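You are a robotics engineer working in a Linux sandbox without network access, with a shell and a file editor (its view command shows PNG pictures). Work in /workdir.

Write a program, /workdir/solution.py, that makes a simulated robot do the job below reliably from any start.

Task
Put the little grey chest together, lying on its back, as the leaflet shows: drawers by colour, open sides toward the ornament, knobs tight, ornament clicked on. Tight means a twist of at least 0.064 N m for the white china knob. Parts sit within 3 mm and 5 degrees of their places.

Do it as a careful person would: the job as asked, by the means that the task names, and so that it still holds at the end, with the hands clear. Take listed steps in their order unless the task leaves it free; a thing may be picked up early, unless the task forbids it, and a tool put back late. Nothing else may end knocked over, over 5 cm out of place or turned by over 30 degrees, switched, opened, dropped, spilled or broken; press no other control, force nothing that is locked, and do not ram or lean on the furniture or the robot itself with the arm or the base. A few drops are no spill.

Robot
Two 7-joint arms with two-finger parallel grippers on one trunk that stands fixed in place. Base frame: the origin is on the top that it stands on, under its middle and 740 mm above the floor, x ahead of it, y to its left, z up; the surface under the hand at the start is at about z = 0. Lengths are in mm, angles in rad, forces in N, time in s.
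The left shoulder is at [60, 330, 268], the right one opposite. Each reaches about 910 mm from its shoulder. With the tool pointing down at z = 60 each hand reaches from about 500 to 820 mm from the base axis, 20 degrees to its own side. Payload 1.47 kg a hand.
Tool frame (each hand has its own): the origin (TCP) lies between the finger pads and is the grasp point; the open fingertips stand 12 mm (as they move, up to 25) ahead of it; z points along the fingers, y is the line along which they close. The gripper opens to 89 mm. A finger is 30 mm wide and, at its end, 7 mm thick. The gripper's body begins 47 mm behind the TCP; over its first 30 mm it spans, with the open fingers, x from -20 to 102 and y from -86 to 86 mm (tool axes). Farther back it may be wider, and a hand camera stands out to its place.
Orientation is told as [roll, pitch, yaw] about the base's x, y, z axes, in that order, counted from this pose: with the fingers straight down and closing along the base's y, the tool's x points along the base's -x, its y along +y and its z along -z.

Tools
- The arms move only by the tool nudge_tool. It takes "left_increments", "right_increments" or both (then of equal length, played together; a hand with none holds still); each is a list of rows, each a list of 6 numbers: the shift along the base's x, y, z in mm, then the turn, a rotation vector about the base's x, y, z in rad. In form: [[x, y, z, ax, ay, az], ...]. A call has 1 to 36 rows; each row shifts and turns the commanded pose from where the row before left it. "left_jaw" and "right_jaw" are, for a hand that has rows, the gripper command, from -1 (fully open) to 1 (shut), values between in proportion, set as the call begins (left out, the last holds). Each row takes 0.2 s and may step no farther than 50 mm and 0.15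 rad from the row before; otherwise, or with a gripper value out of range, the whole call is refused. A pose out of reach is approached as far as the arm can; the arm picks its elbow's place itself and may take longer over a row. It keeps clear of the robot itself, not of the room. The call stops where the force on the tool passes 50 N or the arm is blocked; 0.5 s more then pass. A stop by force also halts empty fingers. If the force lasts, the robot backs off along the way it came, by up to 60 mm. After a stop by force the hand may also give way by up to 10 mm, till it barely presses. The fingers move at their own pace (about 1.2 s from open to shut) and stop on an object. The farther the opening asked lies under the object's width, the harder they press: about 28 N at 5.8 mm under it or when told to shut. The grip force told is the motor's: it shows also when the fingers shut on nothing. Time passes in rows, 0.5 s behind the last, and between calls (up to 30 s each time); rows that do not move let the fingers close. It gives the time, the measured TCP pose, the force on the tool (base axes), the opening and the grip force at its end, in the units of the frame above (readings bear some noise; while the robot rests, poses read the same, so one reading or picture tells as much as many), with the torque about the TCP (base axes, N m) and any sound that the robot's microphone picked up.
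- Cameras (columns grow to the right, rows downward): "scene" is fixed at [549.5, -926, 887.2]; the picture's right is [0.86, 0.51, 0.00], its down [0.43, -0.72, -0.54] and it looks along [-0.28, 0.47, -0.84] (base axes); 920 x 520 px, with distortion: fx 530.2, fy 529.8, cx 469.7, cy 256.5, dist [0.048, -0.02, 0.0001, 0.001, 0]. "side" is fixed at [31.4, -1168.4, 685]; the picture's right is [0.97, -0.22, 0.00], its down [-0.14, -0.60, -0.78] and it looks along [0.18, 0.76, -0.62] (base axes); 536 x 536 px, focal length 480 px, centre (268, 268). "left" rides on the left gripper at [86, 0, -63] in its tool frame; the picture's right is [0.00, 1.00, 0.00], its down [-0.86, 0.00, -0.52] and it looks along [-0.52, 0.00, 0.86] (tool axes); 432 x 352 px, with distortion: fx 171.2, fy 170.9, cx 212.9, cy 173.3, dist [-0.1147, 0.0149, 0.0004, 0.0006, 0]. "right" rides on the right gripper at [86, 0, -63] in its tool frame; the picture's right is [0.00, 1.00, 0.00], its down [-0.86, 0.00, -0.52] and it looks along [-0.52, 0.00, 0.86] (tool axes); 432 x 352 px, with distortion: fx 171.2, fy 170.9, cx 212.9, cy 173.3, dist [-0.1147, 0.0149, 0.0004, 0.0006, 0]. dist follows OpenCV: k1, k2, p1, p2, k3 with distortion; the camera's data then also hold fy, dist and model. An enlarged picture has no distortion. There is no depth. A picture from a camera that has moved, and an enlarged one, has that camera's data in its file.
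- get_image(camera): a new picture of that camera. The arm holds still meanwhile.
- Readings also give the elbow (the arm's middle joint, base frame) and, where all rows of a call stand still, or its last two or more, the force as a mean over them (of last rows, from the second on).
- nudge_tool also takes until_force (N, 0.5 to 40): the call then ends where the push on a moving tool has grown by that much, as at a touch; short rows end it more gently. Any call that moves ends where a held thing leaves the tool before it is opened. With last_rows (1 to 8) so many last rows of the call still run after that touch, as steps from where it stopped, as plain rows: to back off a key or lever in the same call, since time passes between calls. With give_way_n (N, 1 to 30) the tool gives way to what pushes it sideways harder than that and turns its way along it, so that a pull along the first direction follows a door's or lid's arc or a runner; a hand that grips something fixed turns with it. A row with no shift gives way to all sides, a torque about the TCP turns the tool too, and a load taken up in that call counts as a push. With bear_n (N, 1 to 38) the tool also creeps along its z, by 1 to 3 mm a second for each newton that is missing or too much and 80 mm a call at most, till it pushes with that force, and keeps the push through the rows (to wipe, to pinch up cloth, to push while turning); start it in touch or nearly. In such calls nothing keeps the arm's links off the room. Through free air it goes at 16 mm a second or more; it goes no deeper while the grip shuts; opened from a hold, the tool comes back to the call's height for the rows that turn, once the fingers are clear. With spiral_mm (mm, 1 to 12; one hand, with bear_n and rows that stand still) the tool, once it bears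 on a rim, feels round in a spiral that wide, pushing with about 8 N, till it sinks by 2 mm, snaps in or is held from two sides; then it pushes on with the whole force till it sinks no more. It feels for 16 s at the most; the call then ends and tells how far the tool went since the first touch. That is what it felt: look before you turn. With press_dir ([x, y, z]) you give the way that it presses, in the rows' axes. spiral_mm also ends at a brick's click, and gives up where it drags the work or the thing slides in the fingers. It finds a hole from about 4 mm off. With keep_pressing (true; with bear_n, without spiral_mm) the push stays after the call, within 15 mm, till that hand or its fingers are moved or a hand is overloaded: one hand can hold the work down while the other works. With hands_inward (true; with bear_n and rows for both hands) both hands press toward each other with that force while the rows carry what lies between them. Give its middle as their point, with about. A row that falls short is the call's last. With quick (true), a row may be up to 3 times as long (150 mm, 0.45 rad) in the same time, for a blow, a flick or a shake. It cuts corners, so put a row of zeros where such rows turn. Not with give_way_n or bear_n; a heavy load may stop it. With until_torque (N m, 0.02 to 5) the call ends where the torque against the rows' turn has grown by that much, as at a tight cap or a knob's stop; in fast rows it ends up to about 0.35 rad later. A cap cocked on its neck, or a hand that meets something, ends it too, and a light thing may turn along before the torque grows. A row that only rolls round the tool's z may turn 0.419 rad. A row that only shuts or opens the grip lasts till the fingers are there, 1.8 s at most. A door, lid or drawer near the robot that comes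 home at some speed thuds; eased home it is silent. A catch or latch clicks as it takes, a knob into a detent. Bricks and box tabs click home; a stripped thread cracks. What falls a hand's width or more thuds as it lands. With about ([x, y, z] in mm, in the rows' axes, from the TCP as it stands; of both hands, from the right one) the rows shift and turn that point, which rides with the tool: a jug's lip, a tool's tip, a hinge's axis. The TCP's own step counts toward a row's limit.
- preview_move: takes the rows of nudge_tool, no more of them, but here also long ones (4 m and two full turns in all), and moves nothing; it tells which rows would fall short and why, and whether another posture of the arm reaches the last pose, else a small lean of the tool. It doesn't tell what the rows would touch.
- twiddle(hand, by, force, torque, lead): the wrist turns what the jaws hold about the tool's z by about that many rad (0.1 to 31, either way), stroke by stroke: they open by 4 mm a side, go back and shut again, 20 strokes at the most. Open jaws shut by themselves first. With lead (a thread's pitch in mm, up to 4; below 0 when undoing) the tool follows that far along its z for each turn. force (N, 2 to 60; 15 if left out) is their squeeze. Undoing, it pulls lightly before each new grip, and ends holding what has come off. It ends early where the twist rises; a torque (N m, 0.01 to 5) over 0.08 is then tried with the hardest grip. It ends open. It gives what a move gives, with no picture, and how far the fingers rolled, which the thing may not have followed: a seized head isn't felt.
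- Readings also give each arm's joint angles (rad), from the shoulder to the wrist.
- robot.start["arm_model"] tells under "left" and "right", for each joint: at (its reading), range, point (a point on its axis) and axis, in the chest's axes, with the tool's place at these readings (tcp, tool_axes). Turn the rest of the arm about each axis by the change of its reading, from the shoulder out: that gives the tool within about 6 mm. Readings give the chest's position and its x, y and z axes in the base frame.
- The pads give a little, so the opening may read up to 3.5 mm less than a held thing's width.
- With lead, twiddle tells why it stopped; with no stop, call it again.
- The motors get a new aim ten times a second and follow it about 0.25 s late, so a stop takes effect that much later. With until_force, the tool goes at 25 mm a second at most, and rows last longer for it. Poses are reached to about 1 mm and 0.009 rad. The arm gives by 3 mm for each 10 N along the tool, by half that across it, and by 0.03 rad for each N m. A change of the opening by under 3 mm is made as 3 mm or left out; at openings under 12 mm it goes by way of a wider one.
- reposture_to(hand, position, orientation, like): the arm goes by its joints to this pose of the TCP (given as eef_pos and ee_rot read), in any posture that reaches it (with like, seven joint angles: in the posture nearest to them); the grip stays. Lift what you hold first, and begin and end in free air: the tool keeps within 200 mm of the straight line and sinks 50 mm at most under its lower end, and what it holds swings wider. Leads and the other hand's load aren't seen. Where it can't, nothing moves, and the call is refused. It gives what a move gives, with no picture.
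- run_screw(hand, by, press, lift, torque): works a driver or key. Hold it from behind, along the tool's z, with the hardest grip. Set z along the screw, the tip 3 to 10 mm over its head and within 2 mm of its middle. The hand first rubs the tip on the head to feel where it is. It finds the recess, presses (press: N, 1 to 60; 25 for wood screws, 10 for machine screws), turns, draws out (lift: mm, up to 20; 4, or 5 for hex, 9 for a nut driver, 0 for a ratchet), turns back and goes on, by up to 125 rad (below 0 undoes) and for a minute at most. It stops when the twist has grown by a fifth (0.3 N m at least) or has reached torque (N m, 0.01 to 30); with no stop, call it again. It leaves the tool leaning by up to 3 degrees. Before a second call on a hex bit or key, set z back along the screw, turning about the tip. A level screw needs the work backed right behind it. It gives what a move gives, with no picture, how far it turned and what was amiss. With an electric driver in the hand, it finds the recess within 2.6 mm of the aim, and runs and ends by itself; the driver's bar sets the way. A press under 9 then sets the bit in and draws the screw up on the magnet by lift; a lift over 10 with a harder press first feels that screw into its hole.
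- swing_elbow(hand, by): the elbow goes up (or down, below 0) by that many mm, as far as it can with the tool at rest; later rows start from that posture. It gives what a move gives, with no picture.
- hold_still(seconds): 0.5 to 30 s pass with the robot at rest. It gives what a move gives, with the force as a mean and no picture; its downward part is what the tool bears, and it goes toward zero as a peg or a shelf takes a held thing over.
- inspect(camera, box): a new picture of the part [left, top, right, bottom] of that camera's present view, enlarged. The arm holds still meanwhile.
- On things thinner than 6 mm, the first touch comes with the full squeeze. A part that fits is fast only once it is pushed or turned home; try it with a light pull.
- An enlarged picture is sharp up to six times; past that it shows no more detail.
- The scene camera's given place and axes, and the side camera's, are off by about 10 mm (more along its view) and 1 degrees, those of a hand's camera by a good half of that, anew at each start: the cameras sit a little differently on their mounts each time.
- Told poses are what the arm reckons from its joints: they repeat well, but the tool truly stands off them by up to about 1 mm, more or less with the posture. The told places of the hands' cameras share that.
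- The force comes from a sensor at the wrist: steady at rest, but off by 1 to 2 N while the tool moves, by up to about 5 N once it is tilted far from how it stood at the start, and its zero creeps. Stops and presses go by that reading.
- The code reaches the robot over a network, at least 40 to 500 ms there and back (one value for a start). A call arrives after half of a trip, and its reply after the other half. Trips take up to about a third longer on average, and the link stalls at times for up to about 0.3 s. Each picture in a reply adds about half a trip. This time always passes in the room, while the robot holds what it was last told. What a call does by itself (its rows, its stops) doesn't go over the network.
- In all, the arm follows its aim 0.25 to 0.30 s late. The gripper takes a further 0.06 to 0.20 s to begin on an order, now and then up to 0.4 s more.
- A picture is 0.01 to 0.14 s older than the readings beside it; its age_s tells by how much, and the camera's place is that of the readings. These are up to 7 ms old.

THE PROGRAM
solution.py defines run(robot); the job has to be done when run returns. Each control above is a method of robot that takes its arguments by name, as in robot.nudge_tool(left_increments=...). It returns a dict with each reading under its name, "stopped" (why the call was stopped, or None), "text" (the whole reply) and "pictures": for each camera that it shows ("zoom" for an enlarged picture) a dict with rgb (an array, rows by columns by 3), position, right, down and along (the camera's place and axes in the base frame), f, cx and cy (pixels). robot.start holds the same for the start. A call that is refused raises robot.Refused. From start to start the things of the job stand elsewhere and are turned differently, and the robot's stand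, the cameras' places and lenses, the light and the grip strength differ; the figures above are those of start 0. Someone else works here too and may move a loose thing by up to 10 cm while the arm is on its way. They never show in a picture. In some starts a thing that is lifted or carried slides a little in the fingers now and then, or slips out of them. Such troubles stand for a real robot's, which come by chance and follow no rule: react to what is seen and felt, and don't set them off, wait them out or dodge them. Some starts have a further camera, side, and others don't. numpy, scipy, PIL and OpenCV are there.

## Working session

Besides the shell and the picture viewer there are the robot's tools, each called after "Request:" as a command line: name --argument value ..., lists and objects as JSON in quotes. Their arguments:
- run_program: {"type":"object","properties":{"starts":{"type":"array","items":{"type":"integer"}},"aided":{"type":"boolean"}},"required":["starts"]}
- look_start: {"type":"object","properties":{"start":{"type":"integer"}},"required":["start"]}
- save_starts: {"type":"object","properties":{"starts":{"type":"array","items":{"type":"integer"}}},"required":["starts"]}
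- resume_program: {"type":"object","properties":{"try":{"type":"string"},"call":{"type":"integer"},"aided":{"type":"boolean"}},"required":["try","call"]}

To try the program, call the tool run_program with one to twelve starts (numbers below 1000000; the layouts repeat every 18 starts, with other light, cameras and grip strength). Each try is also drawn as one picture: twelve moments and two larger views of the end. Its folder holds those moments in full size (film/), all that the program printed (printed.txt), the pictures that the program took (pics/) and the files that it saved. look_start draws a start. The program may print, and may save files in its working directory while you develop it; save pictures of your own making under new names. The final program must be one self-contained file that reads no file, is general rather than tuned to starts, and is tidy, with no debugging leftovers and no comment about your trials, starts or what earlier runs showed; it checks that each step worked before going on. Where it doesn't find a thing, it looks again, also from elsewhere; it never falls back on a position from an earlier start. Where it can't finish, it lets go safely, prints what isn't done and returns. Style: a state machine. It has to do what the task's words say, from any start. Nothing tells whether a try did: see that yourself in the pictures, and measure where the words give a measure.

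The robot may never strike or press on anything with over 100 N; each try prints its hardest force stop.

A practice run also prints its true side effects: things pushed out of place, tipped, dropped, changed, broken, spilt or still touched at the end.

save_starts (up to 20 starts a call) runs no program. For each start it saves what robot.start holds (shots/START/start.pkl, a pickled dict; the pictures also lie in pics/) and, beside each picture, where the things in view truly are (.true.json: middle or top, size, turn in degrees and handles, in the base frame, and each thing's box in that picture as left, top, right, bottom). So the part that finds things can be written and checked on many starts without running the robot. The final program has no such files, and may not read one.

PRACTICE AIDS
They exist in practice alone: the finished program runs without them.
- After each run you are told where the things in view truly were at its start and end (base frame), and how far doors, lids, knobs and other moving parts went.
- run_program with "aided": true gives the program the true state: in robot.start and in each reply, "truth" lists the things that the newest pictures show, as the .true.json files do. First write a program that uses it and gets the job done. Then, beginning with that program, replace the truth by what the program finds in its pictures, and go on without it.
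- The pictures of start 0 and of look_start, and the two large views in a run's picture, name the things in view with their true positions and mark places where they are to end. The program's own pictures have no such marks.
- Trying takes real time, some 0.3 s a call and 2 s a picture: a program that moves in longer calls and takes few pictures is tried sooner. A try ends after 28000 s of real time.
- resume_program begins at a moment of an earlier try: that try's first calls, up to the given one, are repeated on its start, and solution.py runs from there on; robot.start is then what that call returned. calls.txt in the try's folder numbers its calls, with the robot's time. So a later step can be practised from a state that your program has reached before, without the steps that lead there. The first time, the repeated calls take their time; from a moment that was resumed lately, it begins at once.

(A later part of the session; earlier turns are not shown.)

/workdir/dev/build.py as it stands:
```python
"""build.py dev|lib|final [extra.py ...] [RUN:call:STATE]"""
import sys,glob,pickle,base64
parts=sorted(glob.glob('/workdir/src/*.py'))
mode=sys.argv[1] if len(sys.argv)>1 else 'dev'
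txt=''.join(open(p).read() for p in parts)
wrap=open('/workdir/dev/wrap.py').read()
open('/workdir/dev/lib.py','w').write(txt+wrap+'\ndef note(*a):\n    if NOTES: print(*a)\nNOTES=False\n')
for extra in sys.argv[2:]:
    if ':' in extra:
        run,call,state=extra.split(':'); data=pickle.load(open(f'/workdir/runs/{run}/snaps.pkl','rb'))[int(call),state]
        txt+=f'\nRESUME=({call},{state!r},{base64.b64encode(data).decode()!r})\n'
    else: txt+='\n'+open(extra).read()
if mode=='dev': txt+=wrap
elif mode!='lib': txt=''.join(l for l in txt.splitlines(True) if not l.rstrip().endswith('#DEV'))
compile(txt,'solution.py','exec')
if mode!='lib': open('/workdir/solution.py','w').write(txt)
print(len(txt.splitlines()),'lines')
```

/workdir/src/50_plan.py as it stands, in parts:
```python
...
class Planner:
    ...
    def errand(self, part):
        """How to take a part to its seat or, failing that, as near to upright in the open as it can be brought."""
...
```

```bash
cd /workdir && cat src/40_bench.py src/37_tumbled.py
```

```text
# ---------------------------------------------------------------- what is known of the bench

NEARLY = STANDING * [1, 1, 0.3, 0.5, 0.5, 0.4]          # for a thing that has been seen before
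PUSHED = STANDING * [1.5, 1.5, 0.3, 1, 1, 1]            # for a thing that may have been pushed a little
FIRM = STANDING * [0.15, 0.15, 0.5, 0.4, 0.4, 0.06]     # for a thing whose pose is all but known
ROLLED = STANDING * [0.6, 0.6, 1, 1, 1, 1.5]            # for a fallen knob on the bench
ASKEW = np.array([4, 4, 3, 0.12, 0.12, 0.2])            # for one that lies on the chest
IN_CELL = np.array([0.8, 0.8, 0.2, 0.001, 0.001, 0.015])    # for a drawer in the chest
ADVANCES = (0, -8, 8, -16, 16)      # by how much a camera may sit ahead of its told place


def region_round(pose, reach):
    return np.clip(pose[:2, 3] + [[-reach], [reach]], *TABLE)


def nearest_views(views, shape, pose, count=3):
    middle = put(pose, [shape.middle])
    showing = [view for view in views if view.sees(middle, 12)[0]]
    return sorted(showing, key=lambda view: norm(view.pose[:3, 3] - middle[0]))[:count]


class Bench:
    """Where the chest and its parts were last seen."""

    def __init__(self, bases):
        self.bases = bases
        self.chest = None
        self.parts = leaflet()
        self.rack = None
        self.floor_plan = self.bare = None

    def assembly(self, without=None):
        return joined([(CHEST, np.eye(4))] + [(part.kind.shape, part.seat) for part in self.parts
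                                              if part.seated and part is not without])

    def loose(self, without=None):
        return [(RACK, self.rack)] * (self.rack is not None) + [
            (part.kind.shape, part.pose) for part in self.parts
            if not part.seated and part.pose is not None and part is not without]

    def things(self, without=None):
        return ([] if self.chest is None else [(self.assembly(without), self.chest)]) + self.loose(without)

    def find_chest(self, views, region=TABLE):
        """Looks for the chest in these views and tells whether it is there."""
        shape = self.assembly()
        found = Plan(views, RIM, region, 4).match(CHEST, np.eye(4), "grey", np.arange(0, math.tau, 0.08), 3)
        fits = [fit([view.advanced(by)], shape, pose, STANDING * [2, 2, 3, 1, 1, 0.5])
                for score, pose in found if score > 0.75 * found[0][0]
                for view in nearest_views(views, shape, pose, 1) for by in ADVANCES]
        best = max(fits, key=lambda one: one.support, default=None)
        note("   chest", np.array([s for s, _ in found]), np.array([f.support for f in fits]))  #DEV
        if best and best.support > 0.5:
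            self.chest = slid(np.eye(4), best.pose)
        return bool(best and best.support > 0.5)

    def taken(self, place, part):
        """Whether a place lies within the outline of the chest, of another part or of an arm's base."""
        for shape, pose in self.things(part):
            local = put(inverse(pose), place)[:2]
            if shape is not RACK and (abs(local - shape.middle[:2]) < shape.half[:2] + 8).all():
                return True
        return any(norm((place - base)[:2]) < 80 for base in self.bases)

    def by_chest(self, place, margin):
        """Whether a place lies within so many mm of the chest's outline."""
        return inside(place * [1, 1, 0] + RIM / 2 * Z, [(CHEST, self.chest)], margin)

    def best_fit(self, part, views, guess, slack=STANDING, sure=False):
        """Fits a part near a guess; unless `sure`, it tries each way round that looks alike from above."""
        upright, middle = guess[2, 2] > 0.99, frame(put(guess, part.kind.shape.middle))
        count = 1 if sure else (4 if part.kind is DRAWERS else 1) if upright else 2
        guesses = [middle @ flat(0, 0, 0, k * math.tau / count) @ inverse(middle) @ guess for k in range(count)]
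        slack = slack if upright else np.maximum(slack, [0, 0, 1.5, 0.04, 0.04, 0])
        fits = [(fit(views, part.kind.shape, pose, slack, self.things(part)), pose) for pose in guesses]
        best, pose = max(fits, key=lambda one: one[0].evidence)
        best.pose = slid(pose, best.pose)
        return best

    def candidates(self, part, views, region, rests, plans, if_taken):
        """The places where these views may show a loose part in one of these rests, as (score, fit), the best first.

        `plans` keeps the views' last plan by its height. Where another thing lies, a score is multiplied by `if_taken`.
        """
        kind, shape, found = part.kind, part.kind.shape, []
        for rest in rests:
            top = round(put(rest, np.vstack(shape.pieces()[kind is DRAWERS:]))[:, 2].max() - 3 * (kind is KNOBS))
            if top not in plans:
                plans.clear()
                plans[top] = Plan(views, top, region)
            yaws = [0] if kind is KNOBS and abs(rest[2, 2]) > 0.99 else np.arange(0, math.pi, 4 / shape.high[0])
            for score, pose in plans[top].match(shape, rest, part.colour, yaws, 14):
                place = put(pose, shape.middle)
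                score *= ramp(-norm(place - self.chest[:3, 3]), -1500, -450)
                score *= 0 if self.within_twin(part, pose) else if_taken if self.taken(place, part) else 1
                found += [(score, pose, place)] if score > 0.4 else []
        found.sort(key=lambda one: -one[0])
        while found:
            alike = [one for one in found if norm((one[2] - found[0][2])[:2]) < 28]
            found = [one for one in found if not any(one is other for other in alike)]
            fits = [self.best_fit(part, nearest_views(views, shape, pose), pose) for _, pose, _ in alike]
            note("   find", part.name, [(round(a[0], 2), round(f.support, 2), f.count, f.pose[2, :3].round(1).tolist()) for a, f in zip(alike, fits)])  #DEV
            yield alike[0][0], max(fits, key=lambda one: one.evidence + 0.06 * one.count * (one.pose[2, 2] > 0.99))

    def leads(self, part, views, region, fallen):
        """The poses in which these views may show a lost part, the best first; a fallen one may lie on the chest."""
        rests, middle = part.kind.all_rests(), part.kind.shape.middle
        raised = [shifted(rest, FRONT * Z) for rest in rests if fallen]
        above = (one for one in self.candidates(part, views, region_round(self.chest, 180), raised, {}, 1)
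                 if self.by_chest(put(one[1].pose, middle), 10))
        below = self.candidates(part, views, region, rests, {}, 0.65)
        return (best.pose for _, best in heapq.merge(above, below, key=lambda one: -one[0]))

    def find(self, part, views, region, rests, plans):
        """Looks in these views for a loose part that lies in one of these rests, and tells whether it is there."""
        for score, best in self.candidates(part, views, region, rests, plans, 0):
            if best.support > max(0.3, 1.05 - score) and not self.taken(put(best.pose, part.kind.shape.middle), part):
                part.pose = best.pose
                return True
        return False

    def within_twin(self, part, pose):
        """Whether a part in this pose would be where another of its shape is known to be."""
        shape = part.kind.shape
        known = self.loose(part) + [(other.kind.shape, self.chest @ other.seat) for other in self.parts if other.seated]
        return inside(put(pose, shape.middle), [thing for thing in known if thing[0] is shape], -2)

    def make_out(self, part, wide, close, guess):
        """Finds just how a part lies near a guess, from wide and enlarged views, and tells whether it is there."""
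        kind, shape, others = part.kind, part.kind.shape, self.things(part)
        if kind is KNOBS:
            pose = self.fit_knob(part, wide + close, guess)
            found = np.mean([fit([view], shape, pose, FIRM, others).support for view in close or wide]) > 0.6
        else:
            pile = 85 if self.by_chest(put(guess, shape.middle), 10) else 75 if shape.half.min() < 5 else 28
            best = fit_anyhow(wide, close, shape, part.colour, guess, others, pile)
            if kind is ORNAMENTS:
                best.pose = by_its_carving(close, best.pose)
            place, rest = put(best.pose, shape.middle), shape.lying(kind.nearest_rest(best.pose)[0])
            resting = slid(flat(*place[:2], 0, yaw_of(best.pose @ inverse(rest))) @ rest, best.pose)
            pose, found = resting if apart(resting, best.pose, 60) < 3 else best.pose, best.support > 0.52
        if not found or self.within_twin(part, pose):
            return False
        part.pose = pose
        return True

    def fit_knob(self, part, views, pose):
        """Tries a knob in each way that it may lie, round a place that follows the best fit."""
        raised, others = put(pose, KNOB.middle)[2] > RIM, self.things(part)
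        rests = KNOBS.all_rests() + [KNOB.lying(X + slope * Z) for slope in (0.6, -0.3) if raised]
        for _ in range(4):
            place = put(pose, KNOB.middle)
            guesses = [flat(*place[:2], raised * (RIM + FRONT) / 2, yaw) @ rest for rest in rests
                       for yaw in ALL_ROUND[:1 if abs(rest[2, 2]) > 0.99 else 12 if raised else 6]]
            fits = [fit(views, KNOB, guess, ASKEW, others) if raised else self.best_fit(part, views, guess, ROLLED)
                    for guess in guesses]
            note("   knob", [(round(one.support, 2), round(one.evidence), one.pose[2, :3].round(1).tolist()) for one in sorted(fits, key=lambda one: -one.evidence)[:4]])  #DEV
            pose = max(fits, key=lambda one: one.evidence).pose
            if norm(put(pose, KNOB.middle) - place) < 2:
                break
        return fit(views, KNOB, pose, ASKEW / 2, others).pose if raised else pose

    def fit_rack(self, views, guesses):
        """Fits the rack near the best of these guesses, if the views bear that out."""
        others = [thing for thing in self.things() if thing[0] is not RACK]
        fits = [fit(nearest_views(views, RACK, pose, 4), RACK, pose, PUSHED, others) for pose in guesses]
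        best = max(fits, key=lambda one: one.evidence)
        note("   rack", np.array([one.support for one in fits]), difference(best.pose, guesses[0]).round(2))  #DEV
        if best.support > 0.6:
            self.rack = slid(np.eye(4), best.pose)

    def follow_neighbours(self, part, views):
        """Fits anew what lies near a part, which may have pushed it as it fell."""
        if self.rack is not None and apart(self.rack, part.pose, 0) < 200:
            self.fit_rack(views, [self.rack])
        for other in self.parts:
            loose = other is not part and not other.seated and other.pose is not None
            if loose and apart(other.pose, part.pose, 0) < 160:
                seen = self.best_fit(other, views, other.pose, PUSHED, sure=True)
                note("   neighbour", other.name, round(seen.support, 2), difference(seen.pose, other.pose).round(2))  #DEV
                other.pose = seen.pose if seen.support > 0.6 else other.pose

    def find_all(self, views):
        """Finds the parts as they are supplied, the rack under the dividers, and where the bench is bare."""
        plans = {}
        for part in self.parts:
            self.find(part, views, TABLE, part.kind.all_rests()[:1], plans)
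        racked = [part.pose for part in self.parts if part.kind.stands and part.pose is not None]
        if racked:
            self.rack = flat(*np.mean(racked, axis=0)[:2, 3], 0, yaw_of(racked[0]))
            self.fit_rack(views, [self.rack @ frame(20 * k * Y) for k in range(len(racked) - 3, 4 - len(racked))])
        self.floor_plan = Plan(views, 0, TABLE, 5)
        bare = self.floor_plan.mean(lambda tones: likeness(tones, "table")) > 0.45
        self.bare = 5 * (ndimage.distance_transform_edt(bare) - ndimage.distance_transform_edt(~bare))
        self.floor_plan.layers = None  #DEV

    def openness(self, points):
        """How far round each point the bench was bare at first; below zero where something lay."""
        cells = (points[:, :2] - self.floor_plan.origin) / self.floor_plan.cell
        return ndimage.map_coordinates(self.bare, cells.T[::-1], order=1, mode="nearest")

    def bare_under(self, balls):
        """Whether the bench was bare under those of these balls that hang low."""
        low = balls[balls[:, 2] - balls[:, 3] < 65]
        return (self.openness(low) > 0.4 * low[:, 3]).all()

    def free_spots(self):
        """The places that were bare for a good way round, those in easy reach first."""
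        spots = self.floor_plan.places[::6, ::6][self.bare[::6, ::6] > 35]
        spots = spots[(abs(spots[:, 0] - 290) < 190) & (abs(spots[:, 1]) < 700)]
        return sorted(spots, key=lambda spot: norm(spot - [300, 0, 0]))


# ---------------------------------------------------------------- a thing that may lie anyhow

SQUARE = np.vstack([np.linspace(a, b, 6, endpoint=False) for a, b in chain((1, 1), (-1, 1), (-1, -1), (1, -1), (1, 1))])
FACES = np.array([np.roll(np.c_[np.ones(len(SQUARE)), SQUARE], axis, axis=1) for axis in range(3)])


class Silhouette:
    """Where a view shows a colour, leaving out what the robot or other things may hide."""

    def __init__(self, view, colour, place, others):
        gain = likeness(np.log(view.image + 3) - table_tone(view), colour) - 0.5
        gain *= np.kron(view.range > norm(place - view.pose[:3, 3]), np.ones((4, 4)))[:view.size[1], :view.size[0]]
        for shape, pose in others:
            points = put(pose, shape.balls()[:, :3])
            if norm(points.mean(axis=0) - place) < 260 and view.sees(points).any():
                hull, covered = cv2.convexHull(np.rint(view.pixels(points)).astype(np.int32)), np.zeros(gain.shape)
                covered = cv2.polylines(cv2.fillConvexPoly(covered, hull, 1), [hull], True, 1, 2) > 0
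                alike = colour == "wood" and shape in (LONG_DIVIDER, SHORT_DIVIDER)
                gain[covered] = 0 if alike else np.maximum(gain[covered], -0.15)
        gain[[0, -1]] = 0
        self.view, self.sums = view, np.float32(np.cumsum(gain, axis=1) - gain / 2)

    def overlap(self, half, places, rotations):
        """For boxes in many poses, how many more pixels they cover with the colour than without it.

        By Green's theorem the sum over a face is that of the rows' running sums along its rim.
        """
        eye = np.einsum("nji,nj->ni", rotations, self.view.pose[:3, 3] - places)
        side = np.sign(eye) * (abs(eye) > half)
        rims = (FACES * half * side[..., None, None]).reshape(len(places), -1, 3) @ rotations.transpose(0, 2, 1)
        pixels = self.view.pixels(rims + places[:, None]).reshape(-1, len(SQUARE), 2)
        onward = np.roll(pixels, 1, axis=1)
        sums = self.view.sample((pixels + onward) / 2, self.sums) * (onward - pixels)[..., 1]
        return (sums.sum(axis=1).reshape(-1, 3) * side).sum(axis=1)


def likely_poses(views, shape, colour, place, others, pile):
    """The poses near a place in which a shape's box best covers the colour in these views, the best first."""
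    silhouettes = [Silhouette(view, colour, place, others) for view in views]
    half, chance, count, trials = shape.half, np.random.default_rng(0), 60, 30
    reach = 35 + 0.5 * half.max()
    places, rotations = place + chance.normal(0, reach / 6, (count, 3)), Rotation.random(count, 0).as_matrix()
    for scale in np.geomspace(1, 0.03, 40):
        steps = chance.normal(0, scale, (count, trials, 6)) * (chance.random((count, trials, 6)) < 0.5)
        steps[:, 0] = 0
        steps = steps.reshape(-1, 6)
        rotations = np.repeat(rotations, trials, axis=0)
        places = np.repeat(places, trials, axis=0) + np.einsum("nij,nj->ni", rotations, 16 * steps[:, :3])
        rotations = rotations @ Rotation.from_rotvec(25 * steps[:, 3:] / shape.levers).as_matrix()
        lying = abs(rotations[:, 2]) @ half
        places[:, :2] = np.clip(places[:, :2], place[:2] - reach, place[:2] + reach)
        places[:, 2] = np.clip(places[:, 2], lying - 2, lying + pile)
        scores = sum(silhouette.overlap(half, places, rotations) for silhouette in silhouettes)
        best = scores.reshape(count, trials).argmax(axis=1) + np.arange(count) * trials
        places, rotations, scores = places[best], rotations[best], scores[best]
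    return [(scores[i], frame(places[i], rotations[i]) @ frame(-shape.middle)) for i in np.argsort(-scores)]


def inside(points, things, margin):
    """Whether any of the points lies in the box round one of the things."""
    return any((abs(put(inverse(pose), points) - shape.middle) < shape.half + margin).all(axis=-1).any()
               for shape, pose in things)


def fit_anyhow(wide, close, shape, colour, guess, others, pile):
    """Fits a shape that lies near a guess in any pose: first to its colour in wide views, then to its edges.

    `pile` is how high above the bench other things may hold it.
    """
    found, distinct = likely_poses(wide, shape, colour, put(guess, shape.middle), others, pile), [guess]
    for score, pose in found:
        spans = (put(pose, shape.corners)[:, None] - put(other, shape.corners) for other in distinct)
        if score > 0.85 * found[0][0] and all(np.linalg.norm(span, axis=2).min(axis=1).max() > 5 for span in spans):
            distinct.append(pose)

    def varied(pose, changes):
        return [pose @ frame(shape.middle) @ twist(change) @ frame(-shape.middle) for change in changes]

    def refit(views, poses, slack):
        fits = [fit(views, shape, pose, slack * step, others, pose @ frame(shape.middle)) for pose in poses]
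        fits = sorted(fits, key=lambda one: (inside(put(one.pose, shape.middle), solid, 2), -one.evidence))
        note("   anyhow", len(distinct), [(round(one.support, 2), round(one.evidence), one.pose[2, :3].round(1).tolist()) for one in fits[:4]])  #DEV
        return fits

    solid = [thing for thing in others if thing[0] in (LONG_DIVIDER, SHORT_DIVIDER)]
    step = np.r_[1, 1, 1, 1 / shape.levers]
    flips, jolts = math.pi * np.eye(6)[[3, 4, 5]], np.random.default_rng(0).normal(0, 3, (8, 6)) * step
    fits = refit(wide, [flipped for pose in distinct[:7] for flipped in [pose] + varied(pose, flips)], 3)
    fits = refit(wide, [one.pose for one in fits[:6]] + varied(fits[0].pose, jolts), 3)
    fits = refit(wide + close, [one.pose for one in fits[:3]] + varied(fits[0].pose, flips), 2.1)
    return refit(wide + close, [fits[0].pose], 1)[0]


def by_its_carving(views, pose):
    """The ornament's pose or the same turned over, whichever has the carved face where these views show relief."""
    votes = 0.1 * pose[2, 2]
    for view in views:
        facing = unit(put(inverse(pose), view.pose[:3, 3]))[2]
        level = ORNAMENT.high[2] if facing > 0 else 0
        face = put(pose, np.stack(np.meshgrid(np.arange(-24, 24, 0.5), np.arange(-7, 8), level), axis=-1)[:, :, 0])
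        if view.sees(face).mean() > 0.8:
            tone = np.log(view.sample(view.pixels(face)).sum(axis=2) + 9)
            fine, coarse = (ndimage.gaussian_filter(tone, (0.5, blur)) for blur in (1, 3))
            votes += facing * math.log(np.clip(np.median(abs(fine - coarse)) / 0.006, 0.4, 2.5))
    note("   carving", round(votes, 2))  #DEV
    return pose if votes > 0 else pose @ frame(ORNAMENT.high * Z, turn(math.pi * X))
```

```bash
cd /workdir && cat src/50_plan.py src/55_crew.py src/00_head.py
```

```text
# ---------------------------------------------------------------- choosing an arm and a grip

LEANS = (0, 0.3, -0.3, 0.55, -0.55, 0.8, -0.8, -1.05)
STEEPEST = 1.15     # the tool's greatest lean from straight down at the bench
MEETINGS = [((x, 0, 330), pitch) for x in (300, 380, 220) for pitch in (0, 0.6, -0.6)]    # for passing a part on
DRAG = 40.0         # how far a part is drawn over the bench at a time


def grips(pose, holds, leans=(0,)):
    """The ways to take a part that lies in this pose, as (hold, the tool's pose in the part's frame)."""
    for hold, side, lean in itertools.product(holds, (1, -1), leans):
        across = side * pose[:3, :3] @ hold.across
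        if abs(across[2]) < 0.8:
            along = unit(across[2] * across - Z)
            pinch = frame(put(pose, hold.centre), np.c_[np.cross(across, along), across, along] @ turn(Y * -lean))
            yield hold, inverse(pose) @ pinch @ frame(Z * (6 - fingertips_ahead(hold.width)))


def short_of_bench(pose, hold):
    """By how much the tool has to stay above a pose for its shut fingers to be 1 mm clear of the bench."""
    return max(0.0, 1 - lowest(carried(pose, hand_balls(hold.width))))


def at_entry(part, seat, twin=0.0):
    """A part's pose as it first meets a seat."""
    return seat @ flat(0, 0, part.kind.entry - part.seat[2, 3], twin)


@dataclass
class Errand:
    """How a part is to be taken, and where it then goes: into its seat, aside on the bench or to the other hand."""
    hold: Hold
    grip: np.ndarray
    pick: Reach
    rest: np.ndarray            # how the part can be laid on the bench in this grip
    place: Reach = None
    twin: float = 0.0           # its turn in the seat
    aside: np.ndarray = None    # its pose on the bench
    onward: "Errand" = None     # what the other hand does with it

    @property
    def merit(self):
        """Room at both ends counts for it; turning the joints, above all rolling the forearm over, against."""
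        return self.pick.merit + self.place.merit - abs(self.pick.joints - self.place.joints) @ [1, 1, 1, 1, 8, 1, 1]


class Planner:
    """Finds errands that the arms have room for."""

    def __init__(self, arms, bench):
        self.arms, self.bench = arms, bench
        self.parked = {arm: arm.solve(pointing_down(arm.base + 500 * heading(2.3 * arm.side) + 330 * Z,
                                                    2.3 * arm.side), 0.0) for arm in arms}
        self.failed = []    # reaches that the arm could not follow
        self.dragged = []   # the poses from which parts have been dragged, each with the shift
        self.laid = []      # the poses in which the present part has been set aside

    def other(self, arm):
        return self.arms[arm is self.arms[0]]

    def room(self, arm, things):
        return Room(arm, self.other(arm), self.parked[self.other(arm)], things, self.bench.chest)

    def reach(self, room, goal, opening, beyond=(), like=0.0, rolls=Arm.ROLLS):
        """Like Room.reach, but with the forearm's roll near `like`, and not in a way that has failed before."""
        nearby = [old for old in self.failed if old.arm is room.arm and apart(old.goal, goal, 0) < 25
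                  and norm(old.goal[:3, 2] - goal[:3, 2]) < 0.2]
        rolls = [roll for roll in rolls[:5 if goal[2, 2] < -0.99 else None]
                 if sum(1 + (apart(old.goal, goal, 100) < 40) for old in nearby if abs(old.joints[4] - roll) < 1) < 2]
        reach = room.reach(goal, opening, beyond, sorted(rolls, key=lambda roll: abs(roll - like) > 2))
        if reach:
            reach.merit -= 15 * len(nearby)
        return reach

    def to_seat(self, part, errand, known=None):
        """The errand with the best way on into the part's seat, or None; `known` stores the ways by their turn."""
        room, like = self.room(errand.pick.arm, self.bench.loose(part)), errand.pick.joints[4]
        errands, known = [], {} if known is None else known
        rolls = Arm.ROLLS[:3 if part.kind is KNOBS else None]       # rolled over, the wrist has no room to screw
        for twin in part.kind.twins:
            goal = at_entry(part, self.bench.chest @ part.seat, twin) @ errand.grip
            key = round(math.degrees(yaw_of(goal))) % 360, round(like)
            if key not in known:
                beyond = [shifted(goal, Z * max(part.seat[2, 3] - part.kind.entry, -55))]
                beyond += [beyond[0] @ flat(0, 0, 0, roll) for roll in (0.6, 1.2, 1.8, 2.5) if part.kind is KNOBS]
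                known[key] = self.reach(room, goal, errand.hold.opening, beyond, like, rolls)
            errands += [replace(errand, place=known[key], twin=twin, aside=None)] if known[key] else []
        return max(errands, default=None, key=lambda one: one.merit)

    def straight(self, part, pose):
        """The best errand that takes a part from this pose right into its seat, or None."""
        errands = []
        for arm in self.arms:
            room, known = self.room(arm, self.bench.things(part)), {}
            for hold, grip in grips(np.eye(4), part.kind.holds):
                pick = lean_of(pose @ grip) < STEEPEST and self.reach(room, pose @ grip, hold.opening)
                errands.append(pick and self.to_seat(part, Errand(hold, grip, pick, np.eye(4)), known))
        return max(filter(None, errands), default=None, key=lambda one: one.merit)

    def takes(self, part, pose, left):
        """Ways to take a part from a pose and lay it in a rest with so many turns left, the best first."""
        kind, found = part.kind, []
        rests = [kind.shape.lying(up) for up, turns in kind.rests if turns == left]
        for arm in self.arms:
            room, itself = self.room(arm, self.bench.things(part)), self.room(arm, [(kind.shape, pose)])
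            for (hold, deepest), rest in itertools.product(grips(pose, kind.holds + kind.spare_holds, LEANS), rests):
                leans = np.array([lean_of(pose @ deepest), lean_of(rest @ deepest)])
                if abs(rest[2, :3] @ hold.across) > 0.15 or leans.max() > STEEPEST:
                    continue
                for back in (0, 2, 3.5, 5.5):
                    grip = deepest @ frame(-Z * back)
                    hand, fall = carried(pose @ grip, hand_balls(hold.opening)), short_of_bench(rest @ grip, hold)
                    pick = (short_of_bench(pose @ grip, hold) < 1 and fall < 6 and itself.gap(hand) > 1
                            and self.reach(room, pose @ grip, hold.opening))
                    if pick:
                        clutter = np.mean(np.clip(hand[:, 3] - self.bench.openness(hand), 0, 40) * (hand[:, 2] < 120))
                        cost = 8 * leans @ leans + back + 2 * fall + 8 * (hold in kind.spare_holds) + clutter
                        found.append((cost - pick.merit, Errand(hold, grip, pick, rest)))
                        break
        return [errand for _, errand in sorted(found, key=lambda one: one[0])]

    def to_bench(self, part, errand):
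        """The errand with a way on to a free spot, from which the part can be taken further, or None."""
        bench, room = self.bench, self.room(errand.pick.arm, self.bench.things(part))
        fruitless = [old.goal for old in self.failed] + [old for old in self.laid if old[2, :3] @ errand.rest[2, :3] > 0.9]
        spots = [spot for spot in bench.free_spots() if min(norm(spot - base) for base in room.bases) > 230
                 and room.gap(np.array([[*spot[:2], 30, 0]])) > 55
                 and all(norm((old[:3, 3] - spot)[:2]) > 80 for old in fruitless)]
        for spot in spots[:6] + spots[6:60:5]:
            errands = []
            for pose in (flat(*spot, yaw) @ errand.rest for yaw in np.arange(8) * math.tau / 8):
                balls = carried(pose, part.kind.shape.balls())
                if room.gap(balls) > 17 and bench.openness(balls).min() > 5:
                    goal = shifted(pose @ errand.grip, Z * short_of_bench(pose @ errand.grip, errand.hold))
                    place = self.reach(room, goal, errand.hold.opening, like=errand.pick.joints[4])
                    if place and bench.bare_under(place.swept):
                        errands.append(replace(errand, place=place, aside=pose, onward=None))
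            for best in sorted(errands, key=lambda one: -one.merit)[:3]:
                if self.leads_on(part, best.aside):
                    return best
        return None

    def leads_on(self, part, pose):
        """Whether a part that lies in this pose can be brought nearer to its seat."""
        turns = part.kind.nearest_rest(pose)[1]
        if not turns:
            return bool(self.straight(part, pose))
        return (any(errand.pick.merit > 5 for errand in self.takes(part, pose, turns - 1))
                or bool(self.detour(part, pose, turns, self.to_other_hand)))

    def to_other_hand(self, part, errand):
        """The errand with a way on to where the other hand can take the part over the right way round, or None."""
        giver, things, errands = errand.pick.arm, self.bench.things(part), []
        giving = carried(errand.grip, hand_balls(errand.hold.opening))
        for hold, grip in grips(np.eye(4), part.kind.holds):
            if ball_gap(giving, carried(grip, hand_balls(hold.opening))) < 12:
                continue
            across = unit((errand.grip - grip)[:3, 2])
            down = unit((errand.grip + grip)[:3, 2] + 0.01 * grip[:3, 0])
            level = Rotation.align_vectors([-giver.side * Y, -Z], [across, down])[0].as_matrix()
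            for spot, pitch in MEETINGS:
                pose = frame(spot, turn(Y * pitch) @ level) @ frame(-part.kind.shape.middle)
                place = self.reach(self.room(giver, things), pose @ errand.grip, errand.hold.opening,
                                   like=errand.pick.joints[4])
                waiting = place and giver.solve(place.goal, place.joints[4], place.joints)
                if waiting is not None:
                    pick = self.reach(Room(self.other(giver), giver, waiting, things, self.bench.chest),
                                      pose @ grip, hold.opening)
                    if pick:
                        errands.append(replace(errand, place=place, onward=Errand(hold, grip, pick, np.eye(4))))
        for best in sorted(errands, key=lambda one: -one.merit - one.onward.pick.merit)[:2]:
            onward = self.to_seat(part, best.onward) or self.to_bench(part, best.onward)
            if onward:
                return replace(best, onward=onward)
        return None

    def detour(self, part, pose, left, way):
        """The best errand that takes a part from a pose and on by this way, with so many turns left, or None."""
        return next(filter(None, (way(part, errand) for errand in self.takes(part, pose, left)[:8])), None)

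    def errand(self, part):
        """How to take a part to its seat or, failing that, as near to upright in the open as it can be brought."""
        errand, turns = self.straight(part, part.pose), max(part.kind.nearest_rest(part.pose)[1], 1)
        ways = [(0, self.to_bench), (turns, self.to_other_hand), (1, self.to_bench), (2, self.to_bench)]
        for left, way in ways[:None if not errand else 1 if errand.pick.merit < 5 else 0]:
            detour = self.detour(part, part.pose, left, way)
            if detour and (not errand or detour.pick.merit > errand.pick.merit + 15):
                return detour
        if not errand:
            self.failed.clear()
            raise Cramped(f"no hand has room to take the {part.name}")
        return errand

    def drag(self, part):
        """The best untried way to draw a part clear of its neighbours: the reach to just over it, and the shift."""
        shape, pose, ways = part.kind.shape, part.pose, []
        axis = np.argmax(abs(pose[2, :3]) / shape.half)
        normal = pose[:3, axis] * np.sign(pose[2, axis])
        spot, balls = put(pose, shape.middle) + normal * shape.half[axis], carried(pose, shape.balls())
        level = bearing(np.cross(normal, Z) if normal[2] < 0.97 else pose[:3, axis - 1])
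        rooms = [self.room(arm, self.bench.things(part)) for arm in self.arms]
        for room in rooms:
            room.trespass -= min(room.leaflet_gap(balls), 0)
        for shift in (DRAG * heading(level + k * math.tau / 8) for k in range(8)):
            corners, moved = put(pose, shape.corners) + shift, balls + np.r_[shift, 0]
            gaps = [room.gap(np.r_[corner, 0][None]) for corner in corners]
            merit = (np.minimum(gaps, 40).mean() + np.clip(self.bench.openness(corners), -40, 40).mean() / 2
                     + 2 * min(room.gap((balls + moved) / 2), 0) + min(room.leaflet_gap(moved), 30) / 2
                     - 2 * abs(normal @ shift)
                     - 100 * sum(apart(old, pose, 0) < 15 and norm(by - shift) < 20 for old, by in self.dragged))
            ways.append((merit, shift))
        goals = [pointing_down(spot + 16 * Z, level + side, lean) @ frame(-Z * fingertips_ahead(0))
                 for side, lean in itertools.product(np.arange(4) * math.tau / 4, (0, 0.5, -0.5))]
        for _, shift in sorted(ways, key=lambda way: -way[0]):
            reaches = (self.reach(room, goal, 0, [shifted(goal, shift - 16 * Z)]) for goal in goals for room in rooms)
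            best = max(filter(None, reaches), default=None, key=lambda reach: reach.merit - 20 * lean_of(reach.goal))
            if best:
                self.dragged.append((pose, shift))
                return best, shift
        raise Lost(f"no hand gets at the {part.name}")


# ---------------------------------------------------------------- looking and crossing

# From where a hand looks over its half of the bench: x, distance from the middle, side of its camera.
STATIONS = [(240, 580, math.pi), (380, 700, 0), (380, 380, 0), (380, 90, 0), (250, 130, math.pi)]


class Crew:
    """Both arms, with what they know of the bench: they take pictures and get about above it."""

    def __init__(self, robot):
        self.robot = robot
        self.arms = [Arm(robot, name) for name in ("left", "right")]
        self.bench = Bench([arm.base for arm in self.arms])
        self.planner = Planner(self.arms, self.bench)

    def robot_balls(self):
        return np.vstack([MAST] + [arm.body() for arm in self.arms])

    def look(self, arm, masked=()):
        """A picture of a hand's camera, in which the robot and these further balls are left out."""
        picture = self.robot.get_image(camera=arm.name)["pictures"][arm.name]
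        arm.view = View(picture, arm.mount, np.vstack([self.robot_balls(), *masked]))
        return arm.view

    def look_closely(self, arm, points):
        """Enlarged pictures of the part of the last one that shows these points; two if it is tall."""
        size, views = arm.view.size, []
        pixels = np.clip(arm.view.pixels(points), 0, size)
        low, high = pixels.min(axis=0), pixels.max(axis=0)
        width, height = (high - low) / size
        count = 2 if height > max(0.5, 1.5 * width) else 1
        half = size / 2 * np.clip(max(width, height / count), 0.18, 0.8)
        for k in range(count):
            middle = np.clip(low + (high - low) * [0.5, (k + 0.5) / count], half, size - half)
            box = np.rint(np.r_[middle - half, middle + half]).astype(int).tolist()
            picture = self.robot.inspect(camera=arm.name, box=box)["pictures"]["zoom"]
            views.append(View(picture, arm.mount, self.robot_balls()))
        return views

    def look_from(self, arm, pose):
        """A picture with the tool in this pose, or None if the arm has no room for that."""
        joints = next((joints for joints in (arm.solve(pose, roll) for roll in Arm.ROLLS[:3])
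                       if joints is not None), None)
        room = self.planner.room(arm, self.bench.things(arm.load))
        if joints is None or (room.gaps(joints, hand_balls(89)) < 15).any():
            return None
        self.park(self.planner.other(arm))
        try:
            self.cross(arm, joints, pose)
        except Blocked:
            return None
        return self.look(arm, carried(arm.pose, arm.load_balls()))

    def look_round(self, arm, place, sides):
        """Pictures of a place from close above, with the camera on these sides of it as seen from the arm's base."""
        toward = bearing(place - arm.base)
        easier = heading(toward) * np.sign(330 - norm((place - arm.base)[:2]))
        for side in toward + np.array(sides):
            poses = (shifted(pointing_down(place, side, lean) @ frame(-Z * 135),
                             25 * heading(side) + back * easier + 20 * Z * (back > 0))
                     for lean, back in itertools.product((0, 0.3), (0, 70, 140, 210)))
            clear = (pose for pose in poses if ball_gap(between(put(pose, CAMERA), place, 15, 5), MAST) > 0)
            yield from itertools.islice(filter(None, (self.look_from(arm, pose) for pose in clear)), 1)

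    def stations(self, arm):
        return [pointing_down((x, y * arm.side, 330), side) for x, y, side in STATIONS]

    def sweep(self, last):
        """Ever more pictures of the bench, beginning near a pose, each time with the region that they cover."""
        stations = sorted(((arm, pose) for arm in self.arms for pose in self.stations(arm)),
                          key=lambda station: norm(station[1][:3, 3] - last[:3, 3]))
        views = []
        for some, region in ((stations[:2], region_round(last, 260)), (stations[2:4], region_round(last, 400)),
                             (sorted(stations[4:], key=lambda station: station[1][1, 3]), TABLE)):
            views += filter(None, [self.look_from(*station) for station in some])
            yield views, region

    def rise(self, arm):
        """Takes a hand back up from the bench."""
        reach = arm.way_in
        if reach:
            sunk = reach.way_out @ (reach.near - arm.pose)[:3, 3]
            if sunk > 5:
                arm.move(shifted(arm.aim, sunk * reach.way_out), 14)
            if norm(reach.high[:3, 3] - arm.pose[:3, 3]) > 20:
                arm.move(frame(reach.high[:3, 3], arm.aim[:3, :3]))
        arm.way_in = None

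    def cross(self, arm, joints, goal=None):
        """Brings an arm to a posture high above the bench."""
        self.rise(arm)
        other = self.planner.other(arm)
        room = Room(arm, other, other.joints, self.bench.things(arm.load), self.bench.chest)
        balls = np.vstack([hand_balls(arm.width), arm.load_balls()])
        for passed in range(4):
            for way in itertools.islice(room.ways(joints, balls), passed, passed + 1):
                with suppress(self.robot.Refused, Astray):
                    for posture in way:
                        arm.reposture(posture, goal if posture is joints else None)
                    return
        raise Blocked(f"the {arm.name} arm finds no way across")

    def park(self, arm):
        if abs(arm.joints - self.planner.parked[arm]).max() > 0.3:
            self.cross(arm, self.planner.parked[arm])

    @contextmanager
    def following(self, reach):
        """Notes a reach as failed if the arm is blocked meanwhile."""
        try:
            yield
        except Blocked:
            self.planner.failed.append(reach)
            raise

    def come_near(self, reach):
        """Brings a hand down to where it stands off from a pose."""
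        arm, other = reach.arm, self.planner.other(reach.arm)
        if not other.load:
            self.park(other)
        with self.following(reach):
            self.cross(arm, reach.joints, reach.high)
            rows = [difference(b, a).tolist() for a, b in ((arm.aim, reach.near), (reach.near, reach.goal))]
            if self.robot.preview_move(**{f"{arm.name}_increments": rows}).get(f"{arm.name} hand would fall short"):
                raise Blocked(f"the {arm.name} arm cannot go down from this posture")
            arm.way_in = reach
            left = reach.high[:3, 3] - reach.near[:3, 3]
            if norm(left) > 70:
                arm.go(shifted(reach.near, 40 * unit(left)))
            if norm(left) > 15:
                arm.go(reach.near, 10, until_force=15)
"""Puts the little grey chest together as its leaflet shows.

Lengths are in mm, angles in rad, forces in N; poses are 4 x 4 matrices in the base frame.
"""

import copy
import heapq
import itertools
import math
import warnings
from contextlib import contextmanager, suppress
from dataclasses import dataclass, field, replace
from enum import Enum, auto

import cv2
import numpy as np
from scipy import ndimage
from scipy.spatial.transform import Rotation

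warnings.filterwarnings("ignore", "Gimbal lock")
```

```bash
cd /workdir && cat > /tmp/e.py <<'EOF'
from dev.ed import *
sub('50_plan.py','''        fruitless = [old.goal for old in self.failed] + [old for old in self.laid if old[2, :3] @ errand.rest[2, :3] > 0.9]
''','''        fruitless = [old.goal for old in self.failed]
        fruitless += [old for old in self.laid if old[2, :3] @ errand.rest[2, :3] > 0.9]
''')
EOF
PYTHONPATH=. python /tmp/e.py && python dev/build.py final && awk 'length>120{print FILENAME": "FNR": "length}' solution.py; python -m pyflakes solution.py 2>&1 | head; grep -n "DEV\|note(\|snapshot" solution.py | head
```

```text
2248 lines
python3.13: No module named pyflakes
```

```bash
cd /workdir && python dev/build.py dev dev/p_stress4.py
```

```text
2369 lines
```

Request:
run_program --starts '[1,2,10,15,16,8]'

```text
start 1: the program ran to its end; ended at 2595 s after 897 calls; force stops 0; side effects: none; picture: runs/035_start1/film.png
truly, at the start (base frame, mm): little grey chest middle [296.0, 204.0, 39.0], turned -84.0 degrees; long divider middle [447.0, -2.0, 41.0], turned -72.0 degrees; short divider middle [371.0, -27.0, 41.0], turned -72.0 degrees; short divider middle [409.0, -15.0, 41.0], turned -72.0 degrees; small pink drawer middle [442.0, 444.0, 40.0], turned -110.0 degrees; small yellow drawer middle [209.0, 439.0, 40.0], turned -24.0 degrees; small green drawer middle [311.0, 519.0, 40.0], turned -94.0 degrees; small teal drawer middle [383.0, 565.0, 40.0], turned -175.0 degrees; small blue drawer middle [175.0, 532.0, 40.0], turned 6.0 degrees; small purple drawer middle [360.0, 415.0, 40.0], turned -69.0 degrees; white china knob middle [94.0, 217.0, 13.0], turned -6.0 degrees; white china knob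 middle [47.0, 109.0, 13.0], turned 45.0 degrees; white china knob middle [260.0, -131.0, 13.0], turned 138.0 degrees; white china knob middle [251.0, 40.0, 13.0], turned -95.0 degrees; white china knob middle [195.0, 51.0, 13.0], turned -119.0 degrees; white china knob middle [262.0, -26.0, 13.0], turned 14.0 degrees
truly, at the end (base frame, mm): little grey chest middle [295.0, 200.0, 39.0], turned -84.0 degrees; long divider middle [289.0, 200.0, 38.0], turned -84.0 degrees; short divider middle [292.0, 168.0, 38.0], turned 6.0 degrees; short divider middle [285.0, 231.0, 38.0], turned 6.0 degrees; small pink drawer middle [309.0, 267.0, 45.0], turned -83.0 degrees; small yellow drawer middle [317.0, 202.0, 45.0], turned -84.0 degrees; small green drawer middle [324.0, 139.0, 45.0], turned -84.0 degrees; small teal drawer middle [253.0, 261.0, 45.0], turned -84.0 degrees; small blue drawer middle [261.0, 196.0, 45.0], turned -84.0 degrees; small purple drawer middle [270.0, 133.0, 45.0], turned -84.0 degrees; white china knob middle [253.0, 261.0, 88.0], turned -27.0 degrees; white china knob middle [309.0, 267.0, 88.0], turned -39.0 degrees; white china knob middle [268.0, 133.0, 89.0], turned 175.0 degrees; white china knob middle [324.0, 139.0, 88.0], turned -59.0 degrees; white china knob middle [261.0, 196.0, 88.0], turned 179.0 degrees; white china knob middle [317.0, 202.0, 88.0], turned 50.0 degrees
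The chest is put together.
real time 2851 calls 897 MB 288 cpu 144

start 2: the program ran to its end; ended at 5345 s after 2393 calls; force stops 0; side effects: none; picture: runs/035_start2/film.png
truly, at the start (base frame, mm): little grey chest middle [288.0, 216.0, 39.0], turned 0.0 degrees; long divider middle [465.0, -21.0, 41.0], turned -101.0 degrees; short divider middle [387.0, -6.0, 41.0], turned -101.0 degrees; short divider middle [426.0, -14.0, 41.0], turned -101.0 degrees; small pink drawer middle [457.0, 410.0, 40.0], turned 30.0 degrees; small yellow drawer middle [139.0, 470.0, 40.0], turned -20.0 degrees; small green drawer middle [349.0, 522.0, 40.0], turned 33.0 degrees; small teal drawer middle [514.0, 507.0, 40.0], turned -15.0 degrees; small blue drawer middle [249.0, 533.0, 40.0], turned -107.0 degrees; small purple drawer middle [350.0, 369.0, 40.0], turned -30.0 degrees; white china knob middle [188.0, 2.0, 13.0], turned -124.0 degrees; white china knob middle [135.0, -19.0, 13.0], turned -145.0 degrees; white china knob middle [298.0, -102.0, 13.0], turned -24.0 degrees; white china knob middle [207.0, 66.0, 13.0], turned -165.0 degrees; white china knob middle [310.0, -26.0, 13.0], turned -98.0 degrees; white china knob middle [269.0, 33.0, 13.0], turned 170.0 degrees
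truly, at the end (base frame, mm): little grey chest middle [287.0, 216.0, 39.0], turned -1.0 degrees; long divider middle [287.0, 209.0, 38.0], turned -1.0 degrees; short divider middle [319.0, 208.0, 38.0], turned -91.0 degrees; short divider middle [256.0, 209.0, 38.0], turned -91.0 degrees; small pink drawer middle [224.0, 238.0, 45.0], turned 0.0 degrees; small yellow drawer middle [288.0, 237.0, 45.0], turned 0.0 degrees; small green drawer middle [352.0, 236.0, 45.0], turned -1.0 degrees; small teal drawer middle [223.0, 182.0, 45.0], turned -1.0 degrees; small blue drawer middle [287.0, 181.0, 45.0], turned -1.0 degrees; small purple drawer middle [351.0, 180.0, 45.0], turned -1.0 degrees; white china knob middle [352.0, 236.0, 88.0], turned -57.0 degrees; white china knob middle [135.0, -19.0, 13.0], turned -145.0 degrees; white china knob middle [224.0, 238.0, 88.0], turned 95.0 degrees; white china knob middle [116.0, 379.0, 11.0], turned -138.0 degrees; white china knob middle [351.0, 180.0, 88.0], turned -67.0 degrees; white china knob middle [288.0, 237.0, 88.0], turned -109.0 degrees
Not done: blue drawer's knob, teal drawer's knob, 
real time 6030 calls 2393 MB 379 cpu 1360

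start 10: the program ran to its end; ended at 2844 s after 1047 calls; force stops 0; side effects: none; picture: runs/035_start10/film.png
truly, at the start (base frame, mm): little grey chest middle [318.0, 32.0, 39.0], turned -89.0 degrees; long divider middle [423.0, -205.0, 41.0], turned -96.0 degrees; short divider middle [344.0, -197.0, 41.0], turned -96.0 degrees; short divider middle [384.0, -201.0, 41.0], turned -96.0 degrees; small pink drawer middle [428.0, 203.0, 40.0], turned -84.0 degrees; small yellow drawer middle [121.0, 143.0, 40.0], turned -125.0 degrees; small green drawer middle [382.0, 346.0, 40.0], turned -40.0 degrees; small teal drawer middle [533.0, 303.0, 40.0], turned -11.0 degrees; small blue drawer middle [293.0, 302.0, 40.0], turned 157.0 degrees; small purple drawer middle [325.0, 217.0, 40.0], turned -157.0 degrees; white china knob middle [90.0, -46.0, 13.0], turned -140.0 degrees; white china knob middle [34.0, -112.0, 13.0], turned -1.0 degrees; white china knob middle [226.0, -281.0, 13.0], turned -146.0 degrees; white china knob middle [181.0, -59.0, 13.0], turned 103.0 degrees; white china knob middle [182.0, -130.0, 13.0], turned 87.0 degrees; white china knob middle [373.0, -312.0, 13.0], turned -17.0 degrees
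truly, at the end (base frame, mm): little grey chest middle [317.0, 31.0, 39.0], turned -91.0 degrees; long divider middle [310.0, 31.0, 38.0], turned -91.0 degrees; short divider middle [310.0, 63.0, 38.0], turned -1.0 degrees; short divider middle [309.0, -1.0, 38.0], turned -1.0 degrees; small pink drawer middle [339.0, 95.0, 45.0], turned -90.0 degrees; small yellow drawer middle [338.0, 31.0, 45.0], turned -90.0 degrees; small green drawer middle [337.0, -33.0, 45.0], turned -90.0 degrees; small teal drawer middle [283.0, 95.0, 45.0], turned -90.0 degrees; small blue drawer middle [282.0, 32.0, 45.0], turned -89.0 degrees; small purple drawer middle [281.0, -32.0, 45.0], turned -91.0 degrees; white china knob middle [281.0, -32.0, 88.0], turned 174.0 degrees; white china knob middle [283.0, 95.0, 88.0], turned 58.0 degrees; white china knob middle [337.0, -33.0, 88.0], turned -116.0 degrees; white china knob middle [339.0, 95.0, 88.0], turned -57.0 degrees; white china knob middle [282.0, 32.0, 88.0], turned 118.0 degrees; white china knob middle [338.0, 31.0, 88.0], turned 6.0 degrees
The chest is put together.
real time 3013 calls 1047 MB 283 cpu 189

start 15: the program ran to its end; ended at 4926 s after 1941 calls; force stops 0; side effects: wc knob0 on the floor; picture: runs/035_start15/film.png
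truly, at the start (base frame, mm): little grey chest middle [306.0, -59.0, 39.0], turned 4.0 degrees; long divider middle [425.0, -373.0, 41.0], turned -89.0 degrees; short divider middle [345.0, -374.0, 41.0], turned -89.0 degrees; short divider middle [385.0, -373.0, 41.0], turned -89.0 degrees; small pink drawer middle [376.0, 131.0, 40.0], turned -81.0 degrees; small yellow drawer middle [135.0, 26.0, 40.0], turned -64.0 degrees; small green drawer middle [270.0, 224.0, 40.0], turned -13.0 degrees; small teal drawer middle [524.0, 227.0, 40.0], turned -40.0 degrees; small blue drawer middle [93.0, 170.0, 40.0], turned 161.0 degrees; small purple drawer middle [240.0, 116.0, 40.0], turned 51.0 degrees; white china knob middle [155.0, -145.0, 13.0], turned -49.0 degrees; white china knob middle [221.0, -274.0, 13.0], turned 97.0 degrees; white china knob middle [218.0, -331.0, 13.0], turned 155.0 degrees; white china knob middle [303.0, -185.0, 13.0], turned 55.0 degrees; white china knob middle [263.0, -256.0, 13.0], turned 84.0 degrees; white china knob middle [228.0, -380.0, 13.0], turned -116.0 degrees
truly, at the end (base frame, mm): little grey chest middle [305.0, -56.0, 39.0], turned 2.0 degrees; long divider middle [305.0, -62.0, 38.0], turned 2.0 degrees; short divider middle [274.0, -64.0, 38.0], turned -88.0 degrees; short divider middle [337.0, -62.0, 38.0], turned -88.0 degrees; small pink drawer middle [241.0, -37.0, 45.0], turned 2.0 degrees; small yellow drawer middle [305.0, -34.0, 45.0], turned 2.0 degrees; small green drawer middle [369.0, -32.0, 45.0], turned 3.0 degrees; small teal drawer middle [243.0, -93.0, 45.0], turned 2.0 degrees; small blue drawer middle [306.0, -90.0, 45.0], turned 2.0 degrees; small purple drawer middle [370.0, -88.0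, 45.0], turned 0.0 degrees; white china knob middle [-278.0, -343.0, -728.0], turned -142.0 degrees; white china knob middle [241.0, -37.0, 88.0], turned 100.0 degrees; white china knob middle [305.0, -34.0, 88.0], turned -141.0 degrees; white china knob middle [370.0, -88.0, 88.0], turned 85.0 degrees; white china knob middle [263.0, -256.0, 13.0], turned 84.0 degrees; white china knob middle [369.0, -32.0, 88.0], turned -154.0 degrees
Not done: blue drawer's knob, teal drawer's knob, 
real time 5195 calls 1941 MB 376 cpu 1294

start 16: the program ran to its end; ended at 3517 s after 1395 calls; force stops 0; side effects: none; picture: runs/035_start16/film.png
truly, at the start (base frame, mm): little grey chest middle [351.0, -273.0, 39.0], turned 78.0 degrees; long divider middle [427.0, -592.0, 41.0], turned -103.0 degrees; short divider middle [349.0, -574.0, 41.0], turned -103.0 degrees; short divider middle [388.0, -583.0, 41.0], turned -103.0 degrees; small pink drawer middle [441.0, -71.0, 40.0], turned -113.0 degrees; small yellow drawer middle [42.0, -118.0, 40.0], turned 121.0 degrees; small green drawer middle [249.0, -74.0, 40.0], turned -8.0 degrees; small teal drawer middle [371.0, 32.0, 40.0], turned -140.0 degrees; small blue drawer middle [147.0, -51.0, 40.0], turned -77.0 degrees; small purple drawer middle [334.0, -62.0, 40.0], turned -115.0 degrees; white china knob middle [161.0, -391.0, 13.0], turned 17.0 degrees; white china knob middle [152.0, -453.0, 13.0], turned 0.0 degrees; white china knob middle [215.0, -443.0, 13.0], turned -175.0 degrees; white china knob middle [202.0, -313.0, 13.0], turned -115.0 degrees; white china knob middle [221.0, -508.0, 13.0], turned -94.0 degrees; white china knob middle [152.0, -548.0, 13.0], turned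 -107.0 degrees
truly, at the end (base frame, mm): little grey chest middle [351.0, -273.0, 39.0], turned 77.0 degrees; long divider middle [357.0, -274.0, 38.0], turned -103.0 degrees; short divider middle [350.0, -306.0, 38.0], turned -13.0 degrees; short divider middle [365.0, -243.0, 38.0], turned -13.0 degrees; small pink drawer middle [316.0, -331.0, 45.0], turned 77.0 degrees; small yellow drawer middle [330.0, -269.0, 45.0], turned 77.0 degrees; small green drawer middle [344.0, -206.0, 45.0], turned 78.0 degrees; small teal drawer middle [371.0, -343.0, 45.0], turned 78.0 degrees; small blue drawer middle [385.0, -280.0, 45.0], turned 78.0 degrees; small purple drawer middle [399.0, -218.0, 45.0], turned 78.0 degrees; white china knob middle [330.0, -269.0, 88.0], turned -145.0 degrees; white china knob middle [385.0, -280.0, 88.0], turned 66.0 degrees; white china knob middle [316.0, -331.0, 88.0], turned -8.0 degrees; white china knob middle [203.0, -314.0, 13.0], turned -115.0 degrees; white china knob middle [344.0, -206.0, 88.0], turned -15.0 degrees; white china knob middle [399.0, -218.0, 88.0], turned -13.0 degrees
Not done: teal drawer's knob, ornament
real time 3575 calls 1395 MB 330 cpu 592

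start 8: the program ran to its end; ended at 3049 s after 1001 calls; force stops 0; side effects: none; picture: runs/035_start8/film.png
truly, at the start (base frame, mm): little grey chest middle [323.0, -251.0, 39.0], turned -176.0 degrees; long divider middle [415.0, -448.0, 41.0], turned -56.0 degrees; short divider middle [348.0, -492.0, 41.0], turned -56.0 degrees; short divider middle [382.0, -470.0, 41.0], turned -56.0 degrees; small pink drawer middle [417.0, -104.0, 40.0], turned -69.0 degrees; small yellow drawer middle [84.0, -163.0, 40.0], turned -133.0 degrees; small green drawer middle [198.0, -76.0, 40.0], turned 107.0 degrees; small teal drawer middle [301.0, 44.0, 40.0], turned -92.0 degrees; small blue drawer middle [165.0, 37.0, 40.0], turned -11.0 degrees; small purple drawer middle [307.0, -92.0, 40.0], turned -107.0 degrees; white china knob middle [166.0, -451.0, 13.0], turned -136.0 degrees; white china knob middle [131.0, -536.0, 13.0], turned 53.0 degrees; white china knob middle [200.0, -651.0, 13.0], turned 177.0 degrees; white china knob middle [151.0, -385.0, 13.0], turned -2.0 degrees; white china knob middle [272.0, -402.0, 13.0], turned -77.0 degrees; white china knob middle [251.0, -536.0, 13.0], turned -92.0 degrees
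truly, at the end (base frame, mm): little grey chest middle [324.0, -253.0, 39.0], turned -177.0 degrees; long divider middle [324.0, -246.0, 38.0], turned 2.0 degrees; short divider middle [291.0, -247.0, 38.0], turned -87.0 degrees; short divider middle [355.0, -244.0, 38.0], turned -87.0 degrees; small pink drawer middle [389.0, -271.0, 45.0], turned -177.0 degrees; small yellow drawer middle [325.0, -274.0, 45.0], turned -177.0 degrees; small green drawer middle [261.0, -276.0, 45.0], turned -177.0 degrees; small teal drawer middle [386.0, -215.0, 45.0], turned -177.0 degrees; small blue drawer middle [322.0, -218.0, 45.0], turned -177.0 degrees; small purple drawer middle [258.0, -221.0, 45.0], turned -177.0 degrees; white china knob middle [258.0, -221.0, 88.0], turned -102.0 degrees; white china knob middle [386.0, -215.0, 88.0], turned -65.0 degrees; white china knob middle [389.0, -271.0, 88.0], turned -118.0 degrees; white china knob middle [325.0, -274.0, 88.0], turned 32.0 degrees; white china knob middle [322.0, -218.0, 88.0], turned 109.0 degrees; white china knob middle [261.0, -276.0, 88.0], turned 89.0 degrees
The chest is put together.
real time 2928 calls 1001 MB 295 cpu 155
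```

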